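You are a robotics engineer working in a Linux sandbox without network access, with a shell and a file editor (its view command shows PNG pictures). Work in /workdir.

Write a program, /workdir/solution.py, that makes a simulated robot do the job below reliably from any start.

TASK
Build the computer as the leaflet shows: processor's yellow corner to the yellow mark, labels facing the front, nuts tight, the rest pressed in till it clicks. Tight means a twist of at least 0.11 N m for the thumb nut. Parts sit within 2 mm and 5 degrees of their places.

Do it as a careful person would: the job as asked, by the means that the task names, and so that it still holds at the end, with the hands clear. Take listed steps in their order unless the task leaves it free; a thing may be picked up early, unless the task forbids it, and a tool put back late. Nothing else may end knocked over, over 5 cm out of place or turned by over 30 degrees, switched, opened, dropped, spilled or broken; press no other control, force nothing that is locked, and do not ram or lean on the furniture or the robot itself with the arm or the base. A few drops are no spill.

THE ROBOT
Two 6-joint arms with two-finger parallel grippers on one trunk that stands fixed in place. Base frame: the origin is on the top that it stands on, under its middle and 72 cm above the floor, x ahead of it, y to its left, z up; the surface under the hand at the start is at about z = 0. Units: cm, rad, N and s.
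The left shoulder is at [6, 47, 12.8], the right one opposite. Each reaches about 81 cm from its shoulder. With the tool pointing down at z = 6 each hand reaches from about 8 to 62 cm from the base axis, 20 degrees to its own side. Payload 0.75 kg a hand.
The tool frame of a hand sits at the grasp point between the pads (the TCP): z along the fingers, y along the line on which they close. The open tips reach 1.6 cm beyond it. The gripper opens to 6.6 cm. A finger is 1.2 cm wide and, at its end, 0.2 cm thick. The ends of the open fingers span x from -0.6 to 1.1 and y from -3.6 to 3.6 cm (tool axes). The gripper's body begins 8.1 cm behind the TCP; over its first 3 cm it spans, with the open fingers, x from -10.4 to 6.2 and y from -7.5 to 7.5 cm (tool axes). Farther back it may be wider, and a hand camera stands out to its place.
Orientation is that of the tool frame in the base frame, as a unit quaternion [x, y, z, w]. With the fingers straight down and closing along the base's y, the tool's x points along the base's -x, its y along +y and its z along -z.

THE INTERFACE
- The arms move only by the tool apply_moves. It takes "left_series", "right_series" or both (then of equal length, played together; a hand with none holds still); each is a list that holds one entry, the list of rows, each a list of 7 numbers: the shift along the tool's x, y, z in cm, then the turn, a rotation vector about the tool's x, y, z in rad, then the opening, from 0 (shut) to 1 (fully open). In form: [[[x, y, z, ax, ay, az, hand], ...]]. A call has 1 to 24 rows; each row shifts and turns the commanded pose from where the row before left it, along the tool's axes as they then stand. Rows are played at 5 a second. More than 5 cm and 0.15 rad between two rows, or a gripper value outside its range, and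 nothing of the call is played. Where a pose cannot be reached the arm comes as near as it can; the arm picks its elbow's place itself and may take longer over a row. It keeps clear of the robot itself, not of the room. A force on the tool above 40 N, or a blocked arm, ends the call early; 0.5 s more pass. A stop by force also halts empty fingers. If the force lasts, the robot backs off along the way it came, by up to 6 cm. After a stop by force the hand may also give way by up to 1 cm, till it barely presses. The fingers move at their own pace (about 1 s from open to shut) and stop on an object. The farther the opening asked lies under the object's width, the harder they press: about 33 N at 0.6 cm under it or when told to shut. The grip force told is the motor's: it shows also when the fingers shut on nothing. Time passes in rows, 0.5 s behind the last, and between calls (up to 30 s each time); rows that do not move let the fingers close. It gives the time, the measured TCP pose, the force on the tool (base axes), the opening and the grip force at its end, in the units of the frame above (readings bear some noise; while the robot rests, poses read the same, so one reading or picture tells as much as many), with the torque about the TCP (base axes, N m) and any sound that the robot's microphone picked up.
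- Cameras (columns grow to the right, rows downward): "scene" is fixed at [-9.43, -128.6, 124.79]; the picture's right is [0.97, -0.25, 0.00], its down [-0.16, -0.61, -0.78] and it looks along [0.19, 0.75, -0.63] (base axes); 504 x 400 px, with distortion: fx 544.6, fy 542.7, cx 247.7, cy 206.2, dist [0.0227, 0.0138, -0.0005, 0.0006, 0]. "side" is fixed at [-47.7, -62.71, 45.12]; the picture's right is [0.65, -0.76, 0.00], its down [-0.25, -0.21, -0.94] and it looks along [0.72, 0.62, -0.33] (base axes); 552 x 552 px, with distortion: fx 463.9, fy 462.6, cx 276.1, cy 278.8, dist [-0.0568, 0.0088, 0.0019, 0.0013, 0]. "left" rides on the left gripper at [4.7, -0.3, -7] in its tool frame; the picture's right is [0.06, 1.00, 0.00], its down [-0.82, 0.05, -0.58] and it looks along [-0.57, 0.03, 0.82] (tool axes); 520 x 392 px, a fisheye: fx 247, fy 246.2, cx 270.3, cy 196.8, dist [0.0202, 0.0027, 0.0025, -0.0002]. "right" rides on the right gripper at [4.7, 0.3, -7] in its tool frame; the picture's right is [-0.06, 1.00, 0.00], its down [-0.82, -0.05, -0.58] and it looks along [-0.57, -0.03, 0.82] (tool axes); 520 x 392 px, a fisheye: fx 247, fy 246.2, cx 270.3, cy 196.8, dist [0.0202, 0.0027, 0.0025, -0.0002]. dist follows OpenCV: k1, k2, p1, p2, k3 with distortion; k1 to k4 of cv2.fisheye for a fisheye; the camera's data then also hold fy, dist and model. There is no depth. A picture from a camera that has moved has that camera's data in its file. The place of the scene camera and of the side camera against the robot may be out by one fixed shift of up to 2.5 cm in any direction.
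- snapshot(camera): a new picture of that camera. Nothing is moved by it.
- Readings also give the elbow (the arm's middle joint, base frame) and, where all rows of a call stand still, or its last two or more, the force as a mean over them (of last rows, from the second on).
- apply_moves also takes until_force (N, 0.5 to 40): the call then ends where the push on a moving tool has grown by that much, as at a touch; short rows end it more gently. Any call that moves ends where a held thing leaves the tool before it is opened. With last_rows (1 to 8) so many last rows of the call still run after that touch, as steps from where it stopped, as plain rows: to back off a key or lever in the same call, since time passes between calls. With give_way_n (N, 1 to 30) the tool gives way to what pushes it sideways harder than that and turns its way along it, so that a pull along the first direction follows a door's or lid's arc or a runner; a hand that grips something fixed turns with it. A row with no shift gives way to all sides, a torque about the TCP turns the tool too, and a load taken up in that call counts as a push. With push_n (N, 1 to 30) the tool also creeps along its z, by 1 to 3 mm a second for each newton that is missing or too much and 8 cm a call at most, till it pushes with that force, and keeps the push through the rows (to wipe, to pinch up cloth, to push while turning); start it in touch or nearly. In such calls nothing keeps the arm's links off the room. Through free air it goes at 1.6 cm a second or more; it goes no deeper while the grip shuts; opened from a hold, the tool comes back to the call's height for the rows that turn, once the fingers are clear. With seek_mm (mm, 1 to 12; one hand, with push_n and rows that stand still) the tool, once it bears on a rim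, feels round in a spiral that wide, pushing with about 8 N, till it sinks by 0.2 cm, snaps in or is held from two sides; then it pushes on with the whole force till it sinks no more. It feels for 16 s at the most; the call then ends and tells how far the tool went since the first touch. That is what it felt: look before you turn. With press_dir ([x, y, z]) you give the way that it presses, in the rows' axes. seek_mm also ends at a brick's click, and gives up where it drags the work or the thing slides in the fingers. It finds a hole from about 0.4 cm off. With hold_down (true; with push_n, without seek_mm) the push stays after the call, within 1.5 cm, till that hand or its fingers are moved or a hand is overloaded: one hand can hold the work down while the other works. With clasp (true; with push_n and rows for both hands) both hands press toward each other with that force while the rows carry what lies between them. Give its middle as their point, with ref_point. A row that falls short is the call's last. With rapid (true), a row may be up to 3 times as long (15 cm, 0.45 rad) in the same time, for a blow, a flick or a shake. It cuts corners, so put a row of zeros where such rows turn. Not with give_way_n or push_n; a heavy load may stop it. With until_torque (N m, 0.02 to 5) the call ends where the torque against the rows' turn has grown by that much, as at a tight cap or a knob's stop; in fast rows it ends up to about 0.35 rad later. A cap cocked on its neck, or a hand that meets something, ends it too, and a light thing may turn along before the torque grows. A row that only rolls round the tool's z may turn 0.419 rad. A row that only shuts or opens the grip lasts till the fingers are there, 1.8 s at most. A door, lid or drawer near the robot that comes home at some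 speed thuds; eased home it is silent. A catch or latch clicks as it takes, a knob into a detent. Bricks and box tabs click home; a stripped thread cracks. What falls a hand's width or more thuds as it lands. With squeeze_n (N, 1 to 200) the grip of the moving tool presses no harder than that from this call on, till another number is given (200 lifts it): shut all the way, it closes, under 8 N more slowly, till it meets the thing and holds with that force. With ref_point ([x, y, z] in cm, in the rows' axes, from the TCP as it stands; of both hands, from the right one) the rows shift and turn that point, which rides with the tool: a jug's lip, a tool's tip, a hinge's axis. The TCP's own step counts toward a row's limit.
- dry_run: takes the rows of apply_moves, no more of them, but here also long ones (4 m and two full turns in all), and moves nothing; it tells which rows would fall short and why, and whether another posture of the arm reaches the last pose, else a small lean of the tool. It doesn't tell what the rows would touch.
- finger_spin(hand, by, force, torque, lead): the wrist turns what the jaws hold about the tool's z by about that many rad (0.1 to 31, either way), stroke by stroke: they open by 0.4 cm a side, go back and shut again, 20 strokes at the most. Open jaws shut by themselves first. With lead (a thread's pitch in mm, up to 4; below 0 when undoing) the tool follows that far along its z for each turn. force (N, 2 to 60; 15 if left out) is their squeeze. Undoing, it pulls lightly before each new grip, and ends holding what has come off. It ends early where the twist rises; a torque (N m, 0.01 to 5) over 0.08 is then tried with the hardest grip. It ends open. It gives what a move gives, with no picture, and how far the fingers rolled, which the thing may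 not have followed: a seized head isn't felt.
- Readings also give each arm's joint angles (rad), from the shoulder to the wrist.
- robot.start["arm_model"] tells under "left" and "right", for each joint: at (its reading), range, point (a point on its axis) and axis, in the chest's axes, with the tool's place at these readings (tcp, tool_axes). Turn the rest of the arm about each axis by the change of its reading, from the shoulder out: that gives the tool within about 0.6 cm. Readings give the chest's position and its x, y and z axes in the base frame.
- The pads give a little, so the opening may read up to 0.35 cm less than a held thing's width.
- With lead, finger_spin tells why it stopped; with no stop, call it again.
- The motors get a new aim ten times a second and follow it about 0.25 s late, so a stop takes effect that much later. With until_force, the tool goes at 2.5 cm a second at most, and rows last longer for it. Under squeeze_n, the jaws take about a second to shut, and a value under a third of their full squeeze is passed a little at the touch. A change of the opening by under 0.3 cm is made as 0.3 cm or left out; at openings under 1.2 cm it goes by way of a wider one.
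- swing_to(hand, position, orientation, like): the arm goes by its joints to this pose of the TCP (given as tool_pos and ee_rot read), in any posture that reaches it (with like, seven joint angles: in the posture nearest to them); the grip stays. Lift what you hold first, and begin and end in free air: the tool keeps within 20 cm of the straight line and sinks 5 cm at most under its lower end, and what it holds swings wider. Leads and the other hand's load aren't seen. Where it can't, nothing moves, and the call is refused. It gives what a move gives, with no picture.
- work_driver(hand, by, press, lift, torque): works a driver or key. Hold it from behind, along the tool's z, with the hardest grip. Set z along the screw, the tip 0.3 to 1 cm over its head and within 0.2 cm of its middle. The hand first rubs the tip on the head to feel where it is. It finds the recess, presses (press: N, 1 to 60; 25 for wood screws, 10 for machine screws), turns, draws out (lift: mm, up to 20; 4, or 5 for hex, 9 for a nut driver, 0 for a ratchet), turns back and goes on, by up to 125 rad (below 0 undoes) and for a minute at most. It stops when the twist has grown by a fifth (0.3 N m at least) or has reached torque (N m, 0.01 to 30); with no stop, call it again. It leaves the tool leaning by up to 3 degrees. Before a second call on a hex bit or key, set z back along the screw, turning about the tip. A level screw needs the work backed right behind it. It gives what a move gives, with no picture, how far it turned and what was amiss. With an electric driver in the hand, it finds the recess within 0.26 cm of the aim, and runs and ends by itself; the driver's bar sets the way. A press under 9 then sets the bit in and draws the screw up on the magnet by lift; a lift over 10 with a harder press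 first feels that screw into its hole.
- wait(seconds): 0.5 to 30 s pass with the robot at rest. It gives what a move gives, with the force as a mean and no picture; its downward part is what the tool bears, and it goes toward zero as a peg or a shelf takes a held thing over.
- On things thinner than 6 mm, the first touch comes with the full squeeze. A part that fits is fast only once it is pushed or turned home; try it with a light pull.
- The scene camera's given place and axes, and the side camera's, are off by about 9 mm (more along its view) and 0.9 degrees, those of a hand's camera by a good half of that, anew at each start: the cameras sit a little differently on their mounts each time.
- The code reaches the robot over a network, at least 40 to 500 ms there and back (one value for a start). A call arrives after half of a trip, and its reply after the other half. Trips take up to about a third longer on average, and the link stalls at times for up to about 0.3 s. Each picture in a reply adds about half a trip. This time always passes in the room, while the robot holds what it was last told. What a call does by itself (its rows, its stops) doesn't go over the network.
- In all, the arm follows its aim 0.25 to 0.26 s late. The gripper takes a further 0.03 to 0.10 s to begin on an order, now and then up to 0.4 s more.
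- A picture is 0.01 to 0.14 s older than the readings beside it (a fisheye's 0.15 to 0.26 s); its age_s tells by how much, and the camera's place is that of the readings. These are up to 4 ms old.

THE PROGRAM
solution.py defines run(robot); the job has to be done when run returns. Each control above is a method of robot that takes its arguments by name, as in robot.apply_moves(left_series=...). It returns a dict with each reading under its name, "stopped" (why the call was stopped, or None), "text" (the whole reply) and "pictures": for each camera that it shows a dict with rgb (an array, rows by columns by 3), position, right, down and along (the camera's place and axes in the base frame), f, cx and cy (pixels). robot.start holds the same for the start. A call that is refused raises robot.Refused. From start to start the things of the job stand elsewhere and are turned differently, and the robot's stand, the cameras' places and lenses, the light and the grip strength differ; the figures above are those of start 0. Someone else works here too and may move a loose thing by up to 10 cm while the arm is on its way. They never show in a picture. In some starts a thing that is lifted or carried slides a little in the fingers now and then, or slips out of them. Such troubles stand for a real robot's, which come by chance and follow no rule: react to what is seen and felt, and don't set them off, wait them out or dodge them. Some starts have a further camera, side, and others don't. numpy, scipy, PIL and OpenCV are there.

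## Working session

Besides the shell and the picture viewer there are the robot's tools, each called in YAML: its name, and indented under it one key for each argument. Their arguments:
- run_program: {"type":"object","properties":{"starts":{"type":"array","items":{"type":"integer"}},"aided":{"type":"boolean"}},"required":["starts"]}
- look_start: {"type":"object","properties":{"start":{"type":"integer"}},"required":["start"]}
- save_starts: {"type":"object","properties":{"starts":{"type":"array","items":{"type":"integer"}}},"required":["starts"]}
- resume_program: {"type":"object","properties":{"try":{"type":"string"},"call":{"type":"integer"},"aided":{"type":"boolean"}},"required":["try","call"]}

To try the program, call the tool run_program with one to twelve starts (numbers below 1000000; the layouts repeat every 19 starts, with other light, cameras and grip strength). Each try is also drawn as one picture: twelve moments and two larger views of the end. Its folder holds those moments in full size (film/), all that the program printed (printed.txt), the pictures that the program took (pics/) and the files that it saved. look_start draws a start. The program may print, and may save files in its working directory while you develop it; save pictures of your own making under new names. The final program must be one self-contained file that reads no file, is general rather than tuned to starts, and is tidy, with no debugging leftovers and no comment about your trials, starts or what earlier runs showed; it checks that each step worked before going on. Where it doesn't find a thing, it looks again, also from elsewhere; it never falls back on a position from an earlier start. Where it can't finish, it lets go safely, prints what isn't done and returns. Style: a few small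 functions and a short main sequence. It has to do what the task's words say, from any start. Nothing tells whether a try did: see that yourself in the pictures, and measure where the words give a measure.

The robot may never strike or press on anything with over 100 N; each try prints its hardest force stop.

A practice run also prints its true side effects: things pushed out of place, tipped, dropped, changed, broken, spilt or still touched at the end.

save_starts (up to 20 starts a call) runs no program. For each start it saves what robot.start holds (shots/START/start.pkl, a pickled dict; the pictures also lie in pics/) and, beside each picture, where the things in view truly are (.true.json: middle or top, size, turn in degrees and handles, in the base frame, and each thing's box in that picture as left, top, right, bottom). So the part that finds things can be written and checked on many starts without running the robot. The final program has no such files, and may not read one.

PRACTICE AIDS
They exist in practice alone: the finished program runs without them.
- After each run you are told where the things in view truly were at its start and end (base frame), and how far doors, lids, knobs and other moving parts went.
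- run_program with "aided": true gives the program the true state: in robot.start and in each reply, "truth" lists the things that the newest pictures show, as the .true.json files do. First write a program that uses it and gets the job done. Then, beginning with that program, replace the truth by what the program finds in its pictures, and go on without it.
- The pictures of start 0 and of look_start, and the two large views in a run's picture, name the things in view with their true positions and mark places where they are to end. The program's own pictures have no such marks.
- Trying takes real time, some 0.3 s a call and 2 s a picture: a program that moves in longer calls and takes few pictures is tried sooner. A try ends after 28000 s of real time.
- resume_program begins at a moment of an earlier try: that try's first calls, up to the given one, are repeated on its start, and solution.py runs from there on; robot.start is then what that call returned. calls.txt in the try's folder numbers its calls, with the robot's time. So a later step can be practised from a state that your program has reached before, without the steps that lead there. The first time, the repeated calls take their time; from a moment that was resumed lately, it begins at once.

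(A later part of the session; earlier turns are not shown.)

```bash
cd /workdir; cat src/cell.py src/finder.py
```

```text
from parts import *


# ---------------------------------------------------------------- the work cell: what is known, and moving and looking in it

class Trouble(Exception):
    """A step did not work out."""


class Cell:
    def __init__(self, robot):
        self.robot, self.arms = robot, [Arm(robot, side) for side in ("left", "right")]
        self.fingers = {arm: [Finger(arm.side, sign) for sign in (1, -1)] for arm in self.arms}
        self.stand, self.desk, self.leaflet, self.board, self.tray, self.rack, self.haze = self.bodies = [
            Body(name, shape) for name, shape in dict(stand=STAND, desk=DESK, leaflet=LEAFLET, board=BOARD, tray=TRAY, rack=RACK, haze=HAZE).items()]
        self.stand.put(np.eye(4), 1)
        self.mapped, self.parts = (None, None), kit(self.tray, self.rack)
        self.bodies += self.parts

    def other(self, arm):
        return self.arms[arm is self.arms[0]]

    def lying(self, but=()):
        return [(body.shape, body.at) for body in self.bodies if body.base is not None and not body.holder and body not in but]

    def ground(self, but=()):
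        placed = self.lying(but)
        key = np.round([at for _, at in placed], 2).tobytes()
        if key != self.mapped[0]:
            self.mapped = key, Ground(placed)
        return self.mapped[1]

    def figure(self, arm, q=None):
        """An arm and its load as (shape, pose) pairs."""
        q = arm.joints if q is None else q
        tool = arm.fk(q)
        return limbs(arm, q, arm.width, tool) + ([(arm.load.shape, tool @ arm.load.at)] if arm.load else [])

    def room(self, arm, q, ground, width=None, others=None, drop=0.0, loaded=True):
        """For each row of joints, how far the arm and its load stay from the room and from the other arm."""
        tools, joints, _ = arm.frames(q)
        forearm = joints[:, 2:3] + np.linspace(0, 1, 9)[:, None] * (joints[:, 3:4] - joints[:, 2:3])
        points, pads = [hand_points(tools, arm.width if width is None else width), forearm], [HAND_PADS, np.full(9, 1.5)]
        if arm.load and loaded:
            points.append(carry(tools @ arm.load.at, arm.load.shape.hull_points))
            pads.append(np.zeros(points[-1].shape[1]))
        points, pads = np.concatenate(points, 1), np.concatenate(pads)
        out = (ground.room(points - np.reshape(drop, (-1, 1, 1)) * Z) - pads).min(1)
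        around = forearm[:, None] + 2.5 * np.r_[np.eye(3), -Z[None]][:, None]
        out = np.minimum(out, ground.room(around).min((1, 2)) - 1.3)
        others = self.figure(self.other(arm)) if others is None else others
        if others:
            out = np.minimum(out, np.minimum((outside(others, points) - pads).min(1), outside(others, forearm).min(1) - 5))
        return out

    def route(self, arm, goal, but=()):
        """A free way of the joints to the goal, by way of raised poses where needed; None if there is none."""
        ground, ends = self.ground(but), np.array([arm.joints, goal])
        tools, tight = arm.fk(ends), self.room(arm, ends, ground)
        stops = [[q] for q in ends]
        for tool, vias in zip(tools, stops):
            back = unit((arm.shoulder - tool[:3, 3]) * (1, 1, 0))
            tries = arm.ik(np.array([shift(*(up * Z + inward * back - out * tool[:3, 2])) @ tool for up, inward, out in (
                (5, 0, 0), (0, 0, 5), (10, 0, 0), (8, 4, 0), (16, 0, 0), (14, 8, 0), (5, 0, 10), (22, 10, 0), (10, 18, 0))]))
            vias += list(tries[arm.reaches(tries)])

        @functools.cache
        def free(a, b):
            path = arm.swept(np.array(a), np.array(b), 1.5)
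            spots = arm.fk(path)[:, :3, 3]
            gone = np.linalg.norm(spots[:, None] - tools[:, :3, 3], axis=-1) + 6 * np.abs(path[:, None] - ends).max(-1)
            return np.all(self.room(arm, path, ground, drop=np.minimum(0.25 * gone.min(1), 2.5)) > np.minimum((tight + 0.05 * gone).min(1) - 0.2, 1.0))

        ways = [[ends[0], a, b, goal] for a in stops[0] for b in stops[1]] + [[ends[0], a, arm.ik(park(arm)), b, goal] for a in stops[0] for b in stops[1]]
        for way in sorted(ways, key=lambda way: np.abs(np.diff(way, axis=0) * (3, 3, 3, 1, 1, 1)).max(1).sum()):
            legs = [(a, b) for a, b in itertools.pairwise(way) if np.any(a != b)]
            if all(free(tuple(a), tuple(b)) for a, b in legs):
                return np.concatenate([part for a, b in legs for part in (arm.swept(a, b), [b])] or [[goal]])
        return None

    def go(self, arm, goal, but=()):
        path = self.route(arm, goal, but)
        if path is None:
            self.clear_away(self.other(arm))
            path = self.route(arm, goal, but)
        if path is None:
            raise Trouble(f"no free way for the {arm.side} arm")
        arm.trim = np.eye(4)
        if not arm.follow(path):
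            raise Trouble(f"the {arm.side} arm was stopped: {arm.reply['stopped']}")

    def clear_away(self, arm):
        path = self.route(arm, arm.ik(park(arm)))
        if path is not None and apart(arm.tool, park(arm))[0] > 2:
            arm.follow(path)

    def widen(self, arm):
        """Opens the fingers as far as there is room."""
        widths = np.linspace(FULL_WIDTH, arm.width, 5)
        rooms = self.room(arm, np.tile(arm.joints, (5, 1)), self.ground(), widths)
        width = widths[np.argmax(rooms > min(rooms[-1] - 0.01, 0.3))]
        if width > arm.width + 0.4:
            arm.grip(width)

    def free_hand(self, arm):
        """Readies a hand for looking: open, and with the other arm out of the way."""
        self.clear_away(self.other(arm))
        self.widen(arm)

    def shoot(self, *arms):
        reply = self.robot.wait(seconds=0.5)
        for arm in self.arms:
            arm.take(reply)
        stances = {arm.side: Stance(arm) for arm in self.arms}
        return [Shot(arm.side, stances).expose(self.robot.snapshot(camera=arm.side)["pictures"][arm.side]) for arm in arms]

    def viewpoints(self, arm, targets, near, far, others, count=70, lowest=22):
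        """Joints of random free poses whose camera looks at one of the targets."""
        n = 2500
        look = np.einsum("nij,njk->nik", rot(1, RANDOM.uniform(-0.75, -0.1, n)), rot(0, RANDOM.uniform(-0.2, 0.2, n)))[..., 2]
        turned = rot(2, RANDOM.uniform(-np.pi, np.pi, n)) @ rot(1, RANDOM.uniform(-1.1, 0.9, n)) @ rot(0, RANDOM.normal(0, 0.3, n)) @ DOWN[:3, :3]
        reach = (turned @ (arm.mount[:3, 3] + look * RANDOM.uniform(near, far, (n, 1)))[..., None])[..., 0]
        q = arm.ik(pose(turned, targets[RANDOM.integers(len(targets), size=n)] - reach))
        q = q[arm.reaches(q) & (np.abs(q[:, 3]) < 1.9) & ((turned @ look[..., None])[:, 2, 0] < -np.sin(np.radians(lowest)))][:4 * count]
        return q[self.room(arm, q, self.ground(), FULL_WIDTH, others, 1.5) > 1.0][:count] if len(q) else q

    def in_sight(self, arm, q, points, placed):
        """Which of the points the camera would see with the arm at q."""
        camera = arm.fk(q) @ arm.mount
        sight = points - camera[:3, 3]
        far = np.linalg.norm(sight, axis=1)
        free = trace(placed + hand_shapes(arm.fk(q), FULL_WIDTH), camera[:3, 3], sight / far[:, None])[0] > far - 0.3
        return free & arm.lens.inside(arm.lens.project(sight @ camera[:3, :3]), 15), sight

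    def visit(self, arm, choices, merits):
        """Goes to the best of the poses that has a free way, and takes a picture there."""
        for q in choices[np.argsort(merits)[::-1][:6]]:
            if self.route(arm, q) is not None:
                self.go(arm, q)
                self.widen(arm)
                return self.shoot(arm)[0]
        raise Trouble(f"no place for the {arm.side} camera to look from")


def park(arm):
    side = np.sign(arm.root[1])
    return shift(27, 40 * side, 24) @ turn(2, -50 * side) @ DOWN


HAZE = Shape(box("unknown", -5, 75, -60, 60, 0, 13), Solid("unknown", [(x, y, z) for x, z in ((42, 0), (58, 28), (75, 28), (75, 0)) for y in (-32, 42)]))
from survey import *


# ---------------------------------------------------------------- finding the leaflet, the holders and the parts

SHEET = Shape(LEAFLET.solids[0])


def level(at):
    return shift(*at[:2, 3]) @ turn(2, heading(at))


def adopt(evidence, body):
    for view in evidence:
        view.add([(body.shape, body.at)])


def find_leaflet(cell, evidence):
    x, y, yaw = np.mgrid[15:27:1.5, -20:21:1.5, -0.2:0.21:0.1].reshape(3, -1)
    views = [(view, 40) for view in evidence]
    at = climb(views, SHEET, cell.board.at @ pose(rot(2, yaw), np.c_[x, y, 0 * x]), 0.7, (0.005, 0.005, 0.03))
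    cell.leaflet.put(level(at), 2, 2, 0.05, 0.002, 0.002, 0.05)
    fit([view.shot for view in evidence], known(cell), [cell.leaflet], [cell.leaflet.error], (12, 8, 4), lambda body: 10)
    adopt(evidence, cell.leaflet)


def find_holder(cell, evidence, holder):
    """Finds a holder by its mat, and its turn by the parts that it should offer."""
    full = Shape(*holder.shape.solids, *[s.moved(part.home) for part in cell.parts if part.mat is holder for s in part.shape.solids])
    found = []
    for point in seeds(evidence, holder.shape, cell.ground([cell.haze]), 2):
        views = seeing(evidence, point, 5)
        x, y, yaw = np.mgrid[-6:6.1:1.5, -6:6.1:1.5, 0:6.28:0.17].reshape(3, -1)
        at = climb(views, full, pose(rot(2, yaw), np.c_[x, y, 0 * x] + point * (1, 1, 0)), 0.7, (0.005, 0.005, 0.06))
        total, area = support(views, full, at[None])
        found.append((total[0] / (area[0] + 50), level(at)))
    quality, at = max(found, key=lambda f: f[0], default=(0, None))
    if quality < 1:
        raise Trouble("a parts holder was not found")
    holder.put(at, 1, 1, 0.02, 0.001, 0.001, 0.1)
    fit([view.shot for view in evidence], known(cell), [holder], [holder.error], (10, 6, 4), lambda body: 8)
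    adopt(evidence, holder)


def judge(cell, evidence, part, at, score):
    """Fits a part's edges from a guessed pose; gives how convincing that is (above 0 if at all), and the pose."""
    middle = carry(at, part.shape.middle)
    part.put(at, 0.5, 0.1, pivot=middle)
    views = seeing(evidence, middle, 5)
    found = hits(fit([view.shot for view, _ in views], known(cell), [part], [part.error], (7, 4, 3)))
    at, part.base = part.at, None
    return (found.sum() - 0.55 * len(found) - 4) * np.sqrt(score) if score > 0 else -1, at


def find_near(cell, evidence, part, at):
    poses = jiggled(part.shape, np.tile(at, (30, 1, 1)), 0.3, 0.05)
    return judge(cell, evidence, part, *match(evidence, part.shape, poses, 0.25, 0.05))


def find_anywhere(cell, evidence, part, points=None):
    """Tries the likeliest places, with the part flat on one of its sides and also leaning."""
    ground, size = cell.ground([cell.haze, part]), np.linalg.norm(part.shape.high - part.shape.low)
    lies = np.concatenate([CUBE, KEYED.repeat(12, 0)])
    found = [match(evidence, part.shape, scattered(part.shape, point, ground, lies), size / 10, (tilt, tilt, 0.3), ground)
             for point in points or seeds(evidence, part.shape, ground, 4 if size > 4 else 9) for tilt in (0, 0.2)]
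    return max((judge(cell, evidence, part, *f) for f in found if f[1] > 0), key=lambda f: f[0], default=(-1, None))


def find_parts(cell, evidence, parts):
    """Looks for the parts on their holders and then anywhere, large ones first; gives those not found."""
    parts = sorted(parts, key=lambda part: -np.prod(part.shape.high - part.shape.low))
    for at_home in (True, False):
        for part in parts:
            if part.base is None and (part.mat or not at_home):
                merit, at = find_near(cell, evidence, part, part.mat.at @ part.home) if at_home else find_anywhere(cell, evidence, part)
                if merit > 0:
                    part.put(at, 0.3, 0.05)
                    adopt(evidence, part)
    return [part for part in parts if part.base is None]


def survey(cell):
    """Calibrates both arms and finds everything on the table."""
    cell.haze.put(np.eye(4), 1)
    furnish(cell, shift(29, 1))
    near, wide = [], []
    for arm in cell.arms[::-1]:
        board_shots(cell, arm, near)
        wide += table_shots(cell, arm, half_table(arm), 7)
    return study(cell, near, wide)


def study(cell, near, wide):
    evidence = [Evidence(shot, staged(shot, known(cell))) for shot in wide]
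    find_leaflet(cell, evidence)
    for holder in (cell.tray, cell.rack):
        find_holder(cell, evidence, holder)
    calibrate(cell, near + wide, [cell.board, cell.tray, cell.rack])
    cell.haze.base = None
    return find_parts(cell, [Evidence(shot, staged(shot, known(cell))) for shot in wide], cell.parts)


# ---------------------------------------------------------------- measuring a part from close by

def insight(cell, arm, q, part):
    """What a picture from q (None: from here) would tell of a part's pose, as an information matrix."""
    shot = Shot(arm.side, {one.side: Stance(one, q if one is arm else None) for one in cell.arms})
    slopes = Outline(shot, part, staged(shot, known(cell)), 3).slopes(carry(part.place(shot)[0], part.shape.middle))
    slopes[:, 3:] /= np.linalg.norm(part.shape.high - part.shape.low) / 2
    return slopes.T @ slopes / 400


def telling_shots(cell, arm, part, choices, count, have=0):
    """Pictures from those of the poses that add most to what is known of a part's pose."""
    gains, shots = np.array([insight(cell, arm, q, part) for q in choices]).reshape(-1, 6, 6), []
    for _ in range(count):
        merits = np.linalg.slogdet(np.eye(6) + have + gains)[1] + RANDOM.normal(size=len(gains)) * 0.15
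        shots.append(cell.visit(arm, choices, merits - 0.25 * np.abs(choices - arm.joints).max(1)))
        have = have + 3 * insight(cell, arm, None, part)
    return shots


def close_shots(cell, part, count):
    """Pictures of a lying part from different sides, taken by the nearer arm."""
    middle, near = carry(part.at, part.shape.middle), 12 + 0.5 * (part.shape.high - part.shape.low).max()
    arm = min(cell.arms, key=lambda arm: np.linalg.norm(arm.root - middle))
    cell.free_hand(arm)
    return telling_shots(cell, arm, part, cell.viewpoints(arm, middle[None], near, near + 8, [], 50, 35), count)


def upright(part, at):
    """A round part that nearly stands is taken to stand."""
    middle = part.shape.middle
    stands = part.kind.alike is ROUND and at[2, 2] > 0.96
    return (shift(*carry(at, middle) - middle), 0.015) if stands else (at, 0.08)


def measure(cell, shots, part, reaches):
    """Fits a part (if any) to close shots, and the board if that is near, as it may have slid; gives the outlines."""
    near = not part or np.linalg.norm((part.place(shots[0])[0] - cell.board.at)[:3, 3]) < 19
    marks, fingers = [body for body in (part, near and cell.board) if body], cell.fingers.get(part and part.holder, [])
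    cell.board.put(cell.board.at, 0.2, 0.2, 1e-3, 1e-4, 1e-4, 0.01)
    outlines = fit(shots, known(cell), marks + fingers, [body.error for body in marks] + stance_errors(shots),
                   reaches, lambda body: 2.5 if body is part else 5)
    for arm in cell.arms:
        arm.trim = from_twist(shots[-1].stances[arm.side].error.value)
    cell.last = shots, outlines  # dbg
    return outlines


def refine(cell, shots, part, reaches=(8, 5, 3, 2)):
    """Fits a lying part to close shots; tells whether the last of them bears that out."""
    at, loose = upright(part, part.at)
    part.put(at, 0.3, 0.3, 0.2, loose, loose, 0.08, pivot=carry(at, part.shape.middle))
    outlines = measure(cell, shots, part, reaches)
    found = hits([outline for outline in outlines if outline.shot is shots[-1]], part)
    return found.mean() > 0.45 or (len(found) < 12 and hits(outlines, part).mean() > 0.55)


def search_again(cell, part):
    """Looks for a part around its last place, and then all over the table."""
    last, part.base = None if part.base is None else part.at[:3, 3], None
    for attempt in range(3):
        shots = []
        for arm in cell.arms:
            region = half_table(arm)
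            if last is not None and attempt == 0:
                region = region[np.linalg.norm((region - last)[:, :2], axis=1) < 14]
            if len(region) > 6:
                cell.free_hand(arm)
                shots += table_shots(cell, arm, region, 3 + len(region) // 50, 21, 29)
        if shots and not find_parts(cell, [Evidence(shot, staged(shot, known(cell))) for shot in shots], [part]):
            return
    raise Trouble(f"the {part.name} was not found")


def pinpoint(cell, part):
    """Measures where a part lies, searching for it if it is not where it was; gives the shots."""
    for _ in range(3):
        if part.base is not None:
            shots, at = close_shots(cell, part, 2), part.at
            evidence = [Evidence(shot, staged(shot, known(cell, [part]))) for shot in shots]
            middle = carry(at, part.shape.middle)
            tries = [find_near(cell, evidence, part, at), find_anywhere(cell, evidence, part, [middle])]
            if part.kind.alike is ROUND:
                merit, standing = find_near(cell, evidence, part, shift(*middle - part.shape.middle))
                tries.append((1.25 * merit, standing))
            merit, best = max(tries, key=lambda found: found[0])
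            part.put(best if merit > 0 else at, 0.3, 0.05)
            if merit > 0 and refine(cell, shots, part):
                return shots
        search_again(cell, part)
    raise Trouble(f"the {part.name} could not be made out")
```

```bash
cd /workdir; cat src/plan.py src/survey.py dev/ex.py dev/ck.py dev/v5.py solution.py
```

```text
from finder import *


# ---------------------------------------------------------------- choosing grasps

GAPS = (0.8, 0.45, 0.2)


def strain(arm, q):
    """A cost for postures near the arm's limits."""
    read = q - arm.offset.value
    margin = np.minimum(read - JOINT_LOW, JOINT_HIGH - read)
    cost = ((1 - margin / (0.3, 0.15, 0.5, 0.5, 0.2, 0.3)).clip(0) ** 2).sum(-1) * 3 + 0.15 * read[..., 3] ** 2
    return np.where(arm.reaches(q), cost, np.inf)


def access(cell, arm, tools, widths, ground, lift):
    """For tool poses at which fingers close or open: a cost, and how far (a side) they can be open."""
    q = arm.ik(tools)
    cost = np.max([strain(arm, q), strain(arm, arm.ik(shift(z=lift) @ tools)), strain(arm, arm.ik(tools @ shift(z=-3)))], 0)
    cost, gap = cost + np.where(tools[:, 2, 2] < 0.1, 6 * (1 + tools[:, 2, 2]), np.inf), np.zeros(len(tools))
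    tried = np.flatnonzero(np.isfinite(cost))
    if len(tried):
        rooms = [np.minimum(*(cell.room(arm, at, ground, np.minimum(widths[tried] + 2 * g, FULL_WIDTH), [], loaded=False)
                              for at in (q[tried], arm.ik(tools[tried] @ shift(z=-2))))) for g in GAPS]
        rooms = np.minimum.accumulate(rooms[::-1])[::-1]
        costs = np.where(rooms > -0.3, 6 * (0.3 - rooms).clip(0), np.inf) + np.array([[0], [0.4], [1.5]])
        cost[tried], gap[tried] = cost[tried] + costs.min(0), np.take(GAPS, costs.argmin(0))
    return cost, gap


class Options:
    """How well an arm can use each grasp of a part at a pose, and under which of its like turns."""

    def __init__(self, cell, arm, part, at, lift):
        tools, widths, _ = part.kind.grasps
        poses = at @ part.kind.alike
        cost, gap = (a.reshape(len(poses), -1) for a in access(
            cell, arm, (poses[:, None] @ tools).reshape(-1, 4, 4), np.tile(widths, len(poses)), cell.ground([part]), lift))
        gap = np.minimum(gap, 0.2) if part.kind.lands else gap
        self.at, self.cost, self.gap = poses[cost.argmin(0)], cost.min(0), gap[cost.argmin(0), np.arange(len(tools))]


def companions(kind, one):
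    """A cost for each grasp as the second hand's, while a hand holds by the given one."""
    tools, widths, costs = kind.grasps
    clear = (outside(hand_shapes(tools[one], widths[one] + 1.2), hand_points(tools, widths + 1.2)) - 0.6 * HAND_PADS).min(1)
    back = (outside(hand_shapes(np.eye(4), widths.max()), carry(inv(tools) @ tools[one], HAND.frame_points(3.2))) - 0.8).min(1)
    return np.where((clear > 0.15) & (back > 0), 2 * (1.2 - clear).clip(0) + tools[:, :3, 2] @ tools[one, :3, 2] + 1, np.inf)


def meeting(cell, part, giver, held, taken):
    """A pose of the part in which two hands can hold it by the given grasps; None if there is none."""
    taker, n = cell.other(giver), 3000
    poses = pose(Rotation.random(n, random_state=RANDOM).as_matrix(), RANDOM.uniform((14, -8, 13), (34, 8, 24), (n, 3))) @ shift(*-part.shape.middle)
    joints = {arm: np.array([arm.ik(poses @ grasp @ shift(z=back)) for back in (0, -5)]) for arm, grasp in ((giver, held), (taker, taken))}
    cost = sum(strain(arm, q).max(0) for arm, q in joints.items()) + 0.1 * poses[:, 2, 3]
    for i in np.argsort(cost)[:40]:
        if np.isfinite(cost[i]) and all(cell.room(arm, q[:, i], cell.ground([part]), 4.0, [], 2.0, False).min() > 1 for arm, q in joints.items()):
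            return poses[i]
    return None


def chains(cell, part, first, last):
    """Sequences of (arm, grasp number) from the first costs to the last ones, with their costs."""
    costs = part.kind.grasps[2]
    mates = functools.cache(lambda one: companions(part.kind, one))
    cheapest = lambda cost: [i for i in np.argsort(cost)[:8] if np.isfinite(cost[i])]
    for arm in cell.arms:
        total = first[arm] + last[arm] + 2 * costs
        yield from ((total[i], [(arm, i)]) for i in cheapest(total))
    if min(np.min(first[arm] + last[arm] + 2 * costs) for arm in cell.arms) < 10 or part.shape.high.max() < 3:
        return
    for arm in cell.arms:
        other = cell.other(arm)
        for i in cheapest(first[arm] + costs):
            total = first[arm][i] + costs[i] + mates(i) + last[other] + 2 * costs + 6
            yield from ((total[j], [(arm, i), (other, j)]) for j in cheapest(total)[:2])
            for k in cheapest(last[arm] + 2 * costs)[:3]:
                total = first[arm][i] + costs[i] + mates(i) + 0.3 * costs + mates(k) + last[arm][k] + 2 * costs[k] + 11
                yield from ((total[j], [(arm, i), (other, j), (arm, k)]) for j in cheapest(total)[:1])


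def bench(cell, part):
    """A free spot on the table between the arms, as a pose of the part standing there."""
    spots = np.mgrid[9:46:1.0, -26:27:1.0, 0:1].reshape(3, -1).T
    radii = np.arange(0, 8.0, 0.5)
    taken = cell.ground([part]).height(spots[:, None, None] + radii[:, None, None] * ROUND[:, :3, 0]).max(-1) > 0.05
    free = (~np.logical_or.accumulate(taken, 1)).sum(1) * 0.5
    far = np.max([np.linalg.norm(spots - arm.root * (1, 1, 0), axis=1) for arm in cell.arms], 0)
    return shift(*spots[np.argmax(np.minimum(free, part.shape.high.max() + 4.5) - 0.25 * far)])


class Plan:
    """The cheapest workable sequence of grasps that takes a part from one pose (None: from the hand) to another."""

    def __init__(self, cell, part, start, goal, rise):
        tools, self.cost = part.kind.grasps[0], np.inf
        picks = {arm: Options(cell, arm, part, start, 4) for arm in cell.arms if start is not None}
        places = {arm: Options(cell, arm, part, goal, rise) for arm in cell.arms}
        first = {arm: picks[arm].cost if picks else np.where((np.arange(len(tools)) == part.grasp) & (arm is part.holder), 0, np.inf) for arm in cell.arms}
        for cost, chain in sorted(chains(cell, part, first, {arm: places[arm].cost for arm in cell.arms}), key=lambda c: c[0])[:25]:
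            if all(meeting(cell, part, giver, tools[i], tools[j]) is not None for (giver, i), (_, j) in itertools.pairwise(chain)):
                (taker, _), (placer, last) = chain[0], chain[-1]
                self.cost, self.chain, self.pick, self.goal, self.gap = cost, chain, picks.get(taker), places[placer].at[last], places[placer].gap[last]
                return


def next_leg(cell, part):
    """A plan that takes a part to its seat, or first to the table where that makes it much easier."""
    seat, size = cell.board.at @ part.seat, part.shape.high - part.shape.low
    start = None if part.holder else part.at
    best = direct = Plan(cell, part, start, seat, part.kind.entry + 2)
    cost = direct.cost - 1.0
    if cost > 3 and size[:2].min() > 0.9 * size[2]:
        for stop in bench(cell, part) @ ROUND[:24 // len(part.kind.alike):6]:
            first = Plan(cell, part, start, stop, 3)
            total = first.cost + (Plan(cell, part, stop, seat, part.kind.entry + 2).cost if first.cost < cost else 0)
            if total < cost:
                best, cost = first, total
    if not np.isfinite(best.cost):
        raise Trouble(f"no way to hold the {part.name}")
    return best, best is direct
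from cell import *


# ---------------------------------------------------------------- calibrating on the board and surveying the table

def furnish(cell, board):
    cell.desk.put(board, 1e-3)


def known(cell, but=()):
    return [body for body in cell.bodies if body.base is not None and body is not cell.haze and body not in but]


def sight_board(cell, shot):
    """Finds the board in a shot of an arm not yet calibrated; gives its pose as that camera has it, or None."""
    evidence = [(Evidence(shot, [(DESK, shift(34, 0, -5))] + staged(shot, [])), 30)]
    x, y, yaw = np.mgrid[20:46:1.5, -16:21:1.5, -0.3:0.31:0.1].reshape(3, -1)
    at = climb(evidence, BOARD, pose(rot(2, yaw), np.c_[x, y, 0 * x]), 1.0, 0.05)
    total, area = support(evidence, BOARD, at[None])
    return at if total > 2 * area > 300 else None


def align(cell, shot, at):
    """Corrects a shot's stance by the board, which it seems to see at the given pose."""
    stance = shot.stances[shot.side]
    tool, spread = stance.tool()[0], stance.error.spread
    stance.error.value, stance.error.spread = to_twist(inv(tool) @ cell.board.at @ inv(at) @ tool), Guess(5, 0.2).spread
    found = hits(fit([shot], known(cell), [cell.board], [stance.error], (16, 11, 7, 4, 3), lambda body: 5))
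    stance.error.spread = spread
    return found.mean() > 0.55 and len(found) > 150


def calibrate(cell, shots, marks, reaches=(4, 3)):
    """Fits both arms' offsets and the marks' poses to the shots."""
    guesses = [guess for arm in cell.arms for guess in (arm.offset, arm.footing, arm.mount_error)]
    measured = marks + [finger for arm in cell.arms for finger in cell.fingers[arm]]
    return fit(shots, known(cell), measured, guesses + [body.error for body in marks] + stance_errors(shots), reaches, lambda body: 6)


def board_shots(cell, arm, shots):
    """Looks at the board from poses that differ in every joint, calibrating as it goes."""
    cell.clear_away(cell.other(arm))
    used = []
    for attempt in range(14):
        centre = cell.board.at if used or cell.board.base is not None else shift(31, 2) @ shift(*RANDOM.normal(size=2) * 2 * attempt)
        choices = cell.viewpoints(arm, carry(centre, [(0, 3, 2)]), *((17, 28) if used else (30, 34)), None, lowest=35 if used else 55)
        points = carry(centre, BOARD.skin[0][BOARD.skin[1][:, 2] > 0])
        share = np.array([cell.in_sight(arm, q, points, [])[0].mean() for q in choices])
        fresh = np.abs((choices[:, None] - (used or [arm.joints])) * (3, 2, 2, 1.5, 1.5, 0.8)).sum(-1).min(1)
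        shot = cell.visit(arm, choices, np.minimum(share, 0.7) * 12 + (fresh if used else -0.2 * fresh))
        at = cell.board.at if len(used) > 1 else sight_board(cell, shot)
        if at is not None and cell.board.base is None:
            cell.board.put(shift(*at[:2, 3]) @ turn(2, heading(at)), 5, 5, 0.03, 0.001, 0.001, 0.2)
            furnish(cell, cell.board.at)
        if at is not None and align(cell, shot, at):
            used.append(arm.joints)
            shots.append(shot)
            calibrate(cell, shots, [cell.board], (4,))
            furnish(cell, cell.board.at)
        elif not shots:
            cell.board.base = None
        if len(used) == 5:
            return
    raise Trouble("the board was not found")


def table_shots(cell, arm, region, count, near=24, far=32):
    """Pictures that between them show the points of a region, from more than one side if they can."""
    placed = cell.lying([cell.haze]) + cell.figure(cell.other(arm))
    choices = cell.viewpoints(arm, region, near, far, None, 110, 50)
    worth = []
    for q in choices:
        seen, sight = cell.in_sight(arm, q, region, placed)
        worth.append(seen * np.clip((50 - np.linalg.norm(sight, axis=1)) / 15, 0, 1) * (unit(sight)[:, 2] < -0.5))
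    worth, have, shots = np.array(worth), np.zeros(len(region)), []
    for _ in range(count):
        merits = (0.4 ** have - 0.4 ** (have + worth)).sum(1)
        shots.append(cell.visit(arm, choices, merits * (1 - 0.04 * np.abs(choices - arm.joints).max(1))))
        have += worth[np.abs(choices - arm.joints).sum(1).argmin()]
    return shots


def half_table(arm):
    region = np.stack(np.meshgrid(np.arange(3, 66, 4.0), np.arange(-2, 57, 4.0) * np.sign(arm.root[1]), 1.5), -1).reshape(-1, 3)
    return region[np.linalg.norm((region - arm.root)[:, :2], axis=1) > 12]
from hook import *
from work import *
import ck,traceback,re,builtins
np.set_printoptions(linewidth=250,suppress=True,precision=2)
PLAIN=re.compile(r'^(t:|left|right|chest|stops so)')
def extra(text): return ' '.join(l[:400] for l in text.split('\n') if l and not PLAIN.match(l))
CUR=[0];COUNT={}
def MARK(cell,tag):
    name=f'{tag}{CUR[0]}';COUNT[name]=COUNT.get(name,0)+1;ck.save(cell,name+'abcdefghijkl'[COUNT[name]-1].replace('a',''),last=getattr(cell,'last',None),part=cell.parts[CUR[0]])
builtins.MARK=MARK
def begin(robot,path=None,base=0):
    r=Spy(robot);r.base=base
    if path: 
        cell,more=ck.restore('/workdir/runs/'+path+'.ck',r)
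        for a in cell.arms: a.take(robot.start);a.clicked=False;a.pressing=0
    else: cell=Cell(r);more={};print([p.name for p in survey(cell)]);ck.save(cell,'survey')
    return r,cell,more
def go(robot,path=None,base=0,ks=range(15),first=None):
    r,cell,more=begin(robot,path,base)
    try:
        if first: first(r,cell,more)
        for k in ks: CUR[0]=k;install(cell,cell.parts[k]);MARK(cell,'in')
    except Exception: traceback.print_exc(limit=-3,file=sys.stdout);MARK(cell,'end')
    finally: r.save()
"""checkpoints of the Cell for resumed tries (development only)"""
from hook import *
import model,world,parts,cell as cellmod,io,numpy as np
def named():
    d={}
    for m in(model,world,cellmod,parts):
        for k,v in vars(m).items():
            if type(v).__name__=='Shape': d[k]=v
    for k,v in parts.KINDS.items(): d['K'+k]=v
    for k,v in world.FINGERS.items(): d['F%d'%k]=v
    return d
def save(cell,name,**more):
    ids={id(v):k for k,v in named().items()};ids[id(cell.robot)]='robot';m=cell.mapped;cell.mapped=None,None;last=cell.__dict__.pop('last',None)
    class P(pickle.Pickler):
        def persistent_id(s,o): return ids.get(id(o))
    P(open(name+'.ck','wb')).dump((cell,more));cell.mapped=m;cell.last=last
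    n=getattr(cell.robot,'log',None)
    if n is not None: open('ck.txt','a').write(f'{name} {len(n)+cell.robot.base}\n')
def restore(path,robot):
    d=named();d['robot']=robot
    class U(pickle.Unpickler):
        def persistent_load(s,k): return d[k]
    cell,more=U(open(path,'rb')).load()
    for p,n in zip(cell.parts,parts.kit(cell.tray,cell.rack)): p.seat,p.home=n.seat,n.home
    return cell,more
from lab import *
from work import *
import ck
ims=[]
for f in sys.argv[2:]:
    cell,more=ck.restore('/workdir/runs/'+f+'.ck',None);shots,outl=more['last'];p=more['part']
    c=carry(p.place(shots[0])[0] if p.base is not None else cell.board.at@p.seat,p.shape.middle)
    B=[b for b in cell.bodies[3:]]+cell.fingers[cell.arms[0]]+cell.fingers[cell.arms[1]]
    ims+=[view(s,c-.4*Z,float(sys.argv[1]),B,int(os.environ.get('N',380)),outlines=[o for o in outl if o.body is p]) for s in shots[-2:]]
tile(ims,min(4,len(ims)))
import sys; sys.path.insert(0,'/workdir/dev')
from ex import *
def first(r,cell,more):
    for p in cell.parts[:4]:
        cell.board.shape,p.base=Shape(*cell.board.shape.solids,*[s.moved(p.seat) for s in p.shape.solids]),None
def run(robot): go(robot,'020_start14/in4',419,range(4,9),first)
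```

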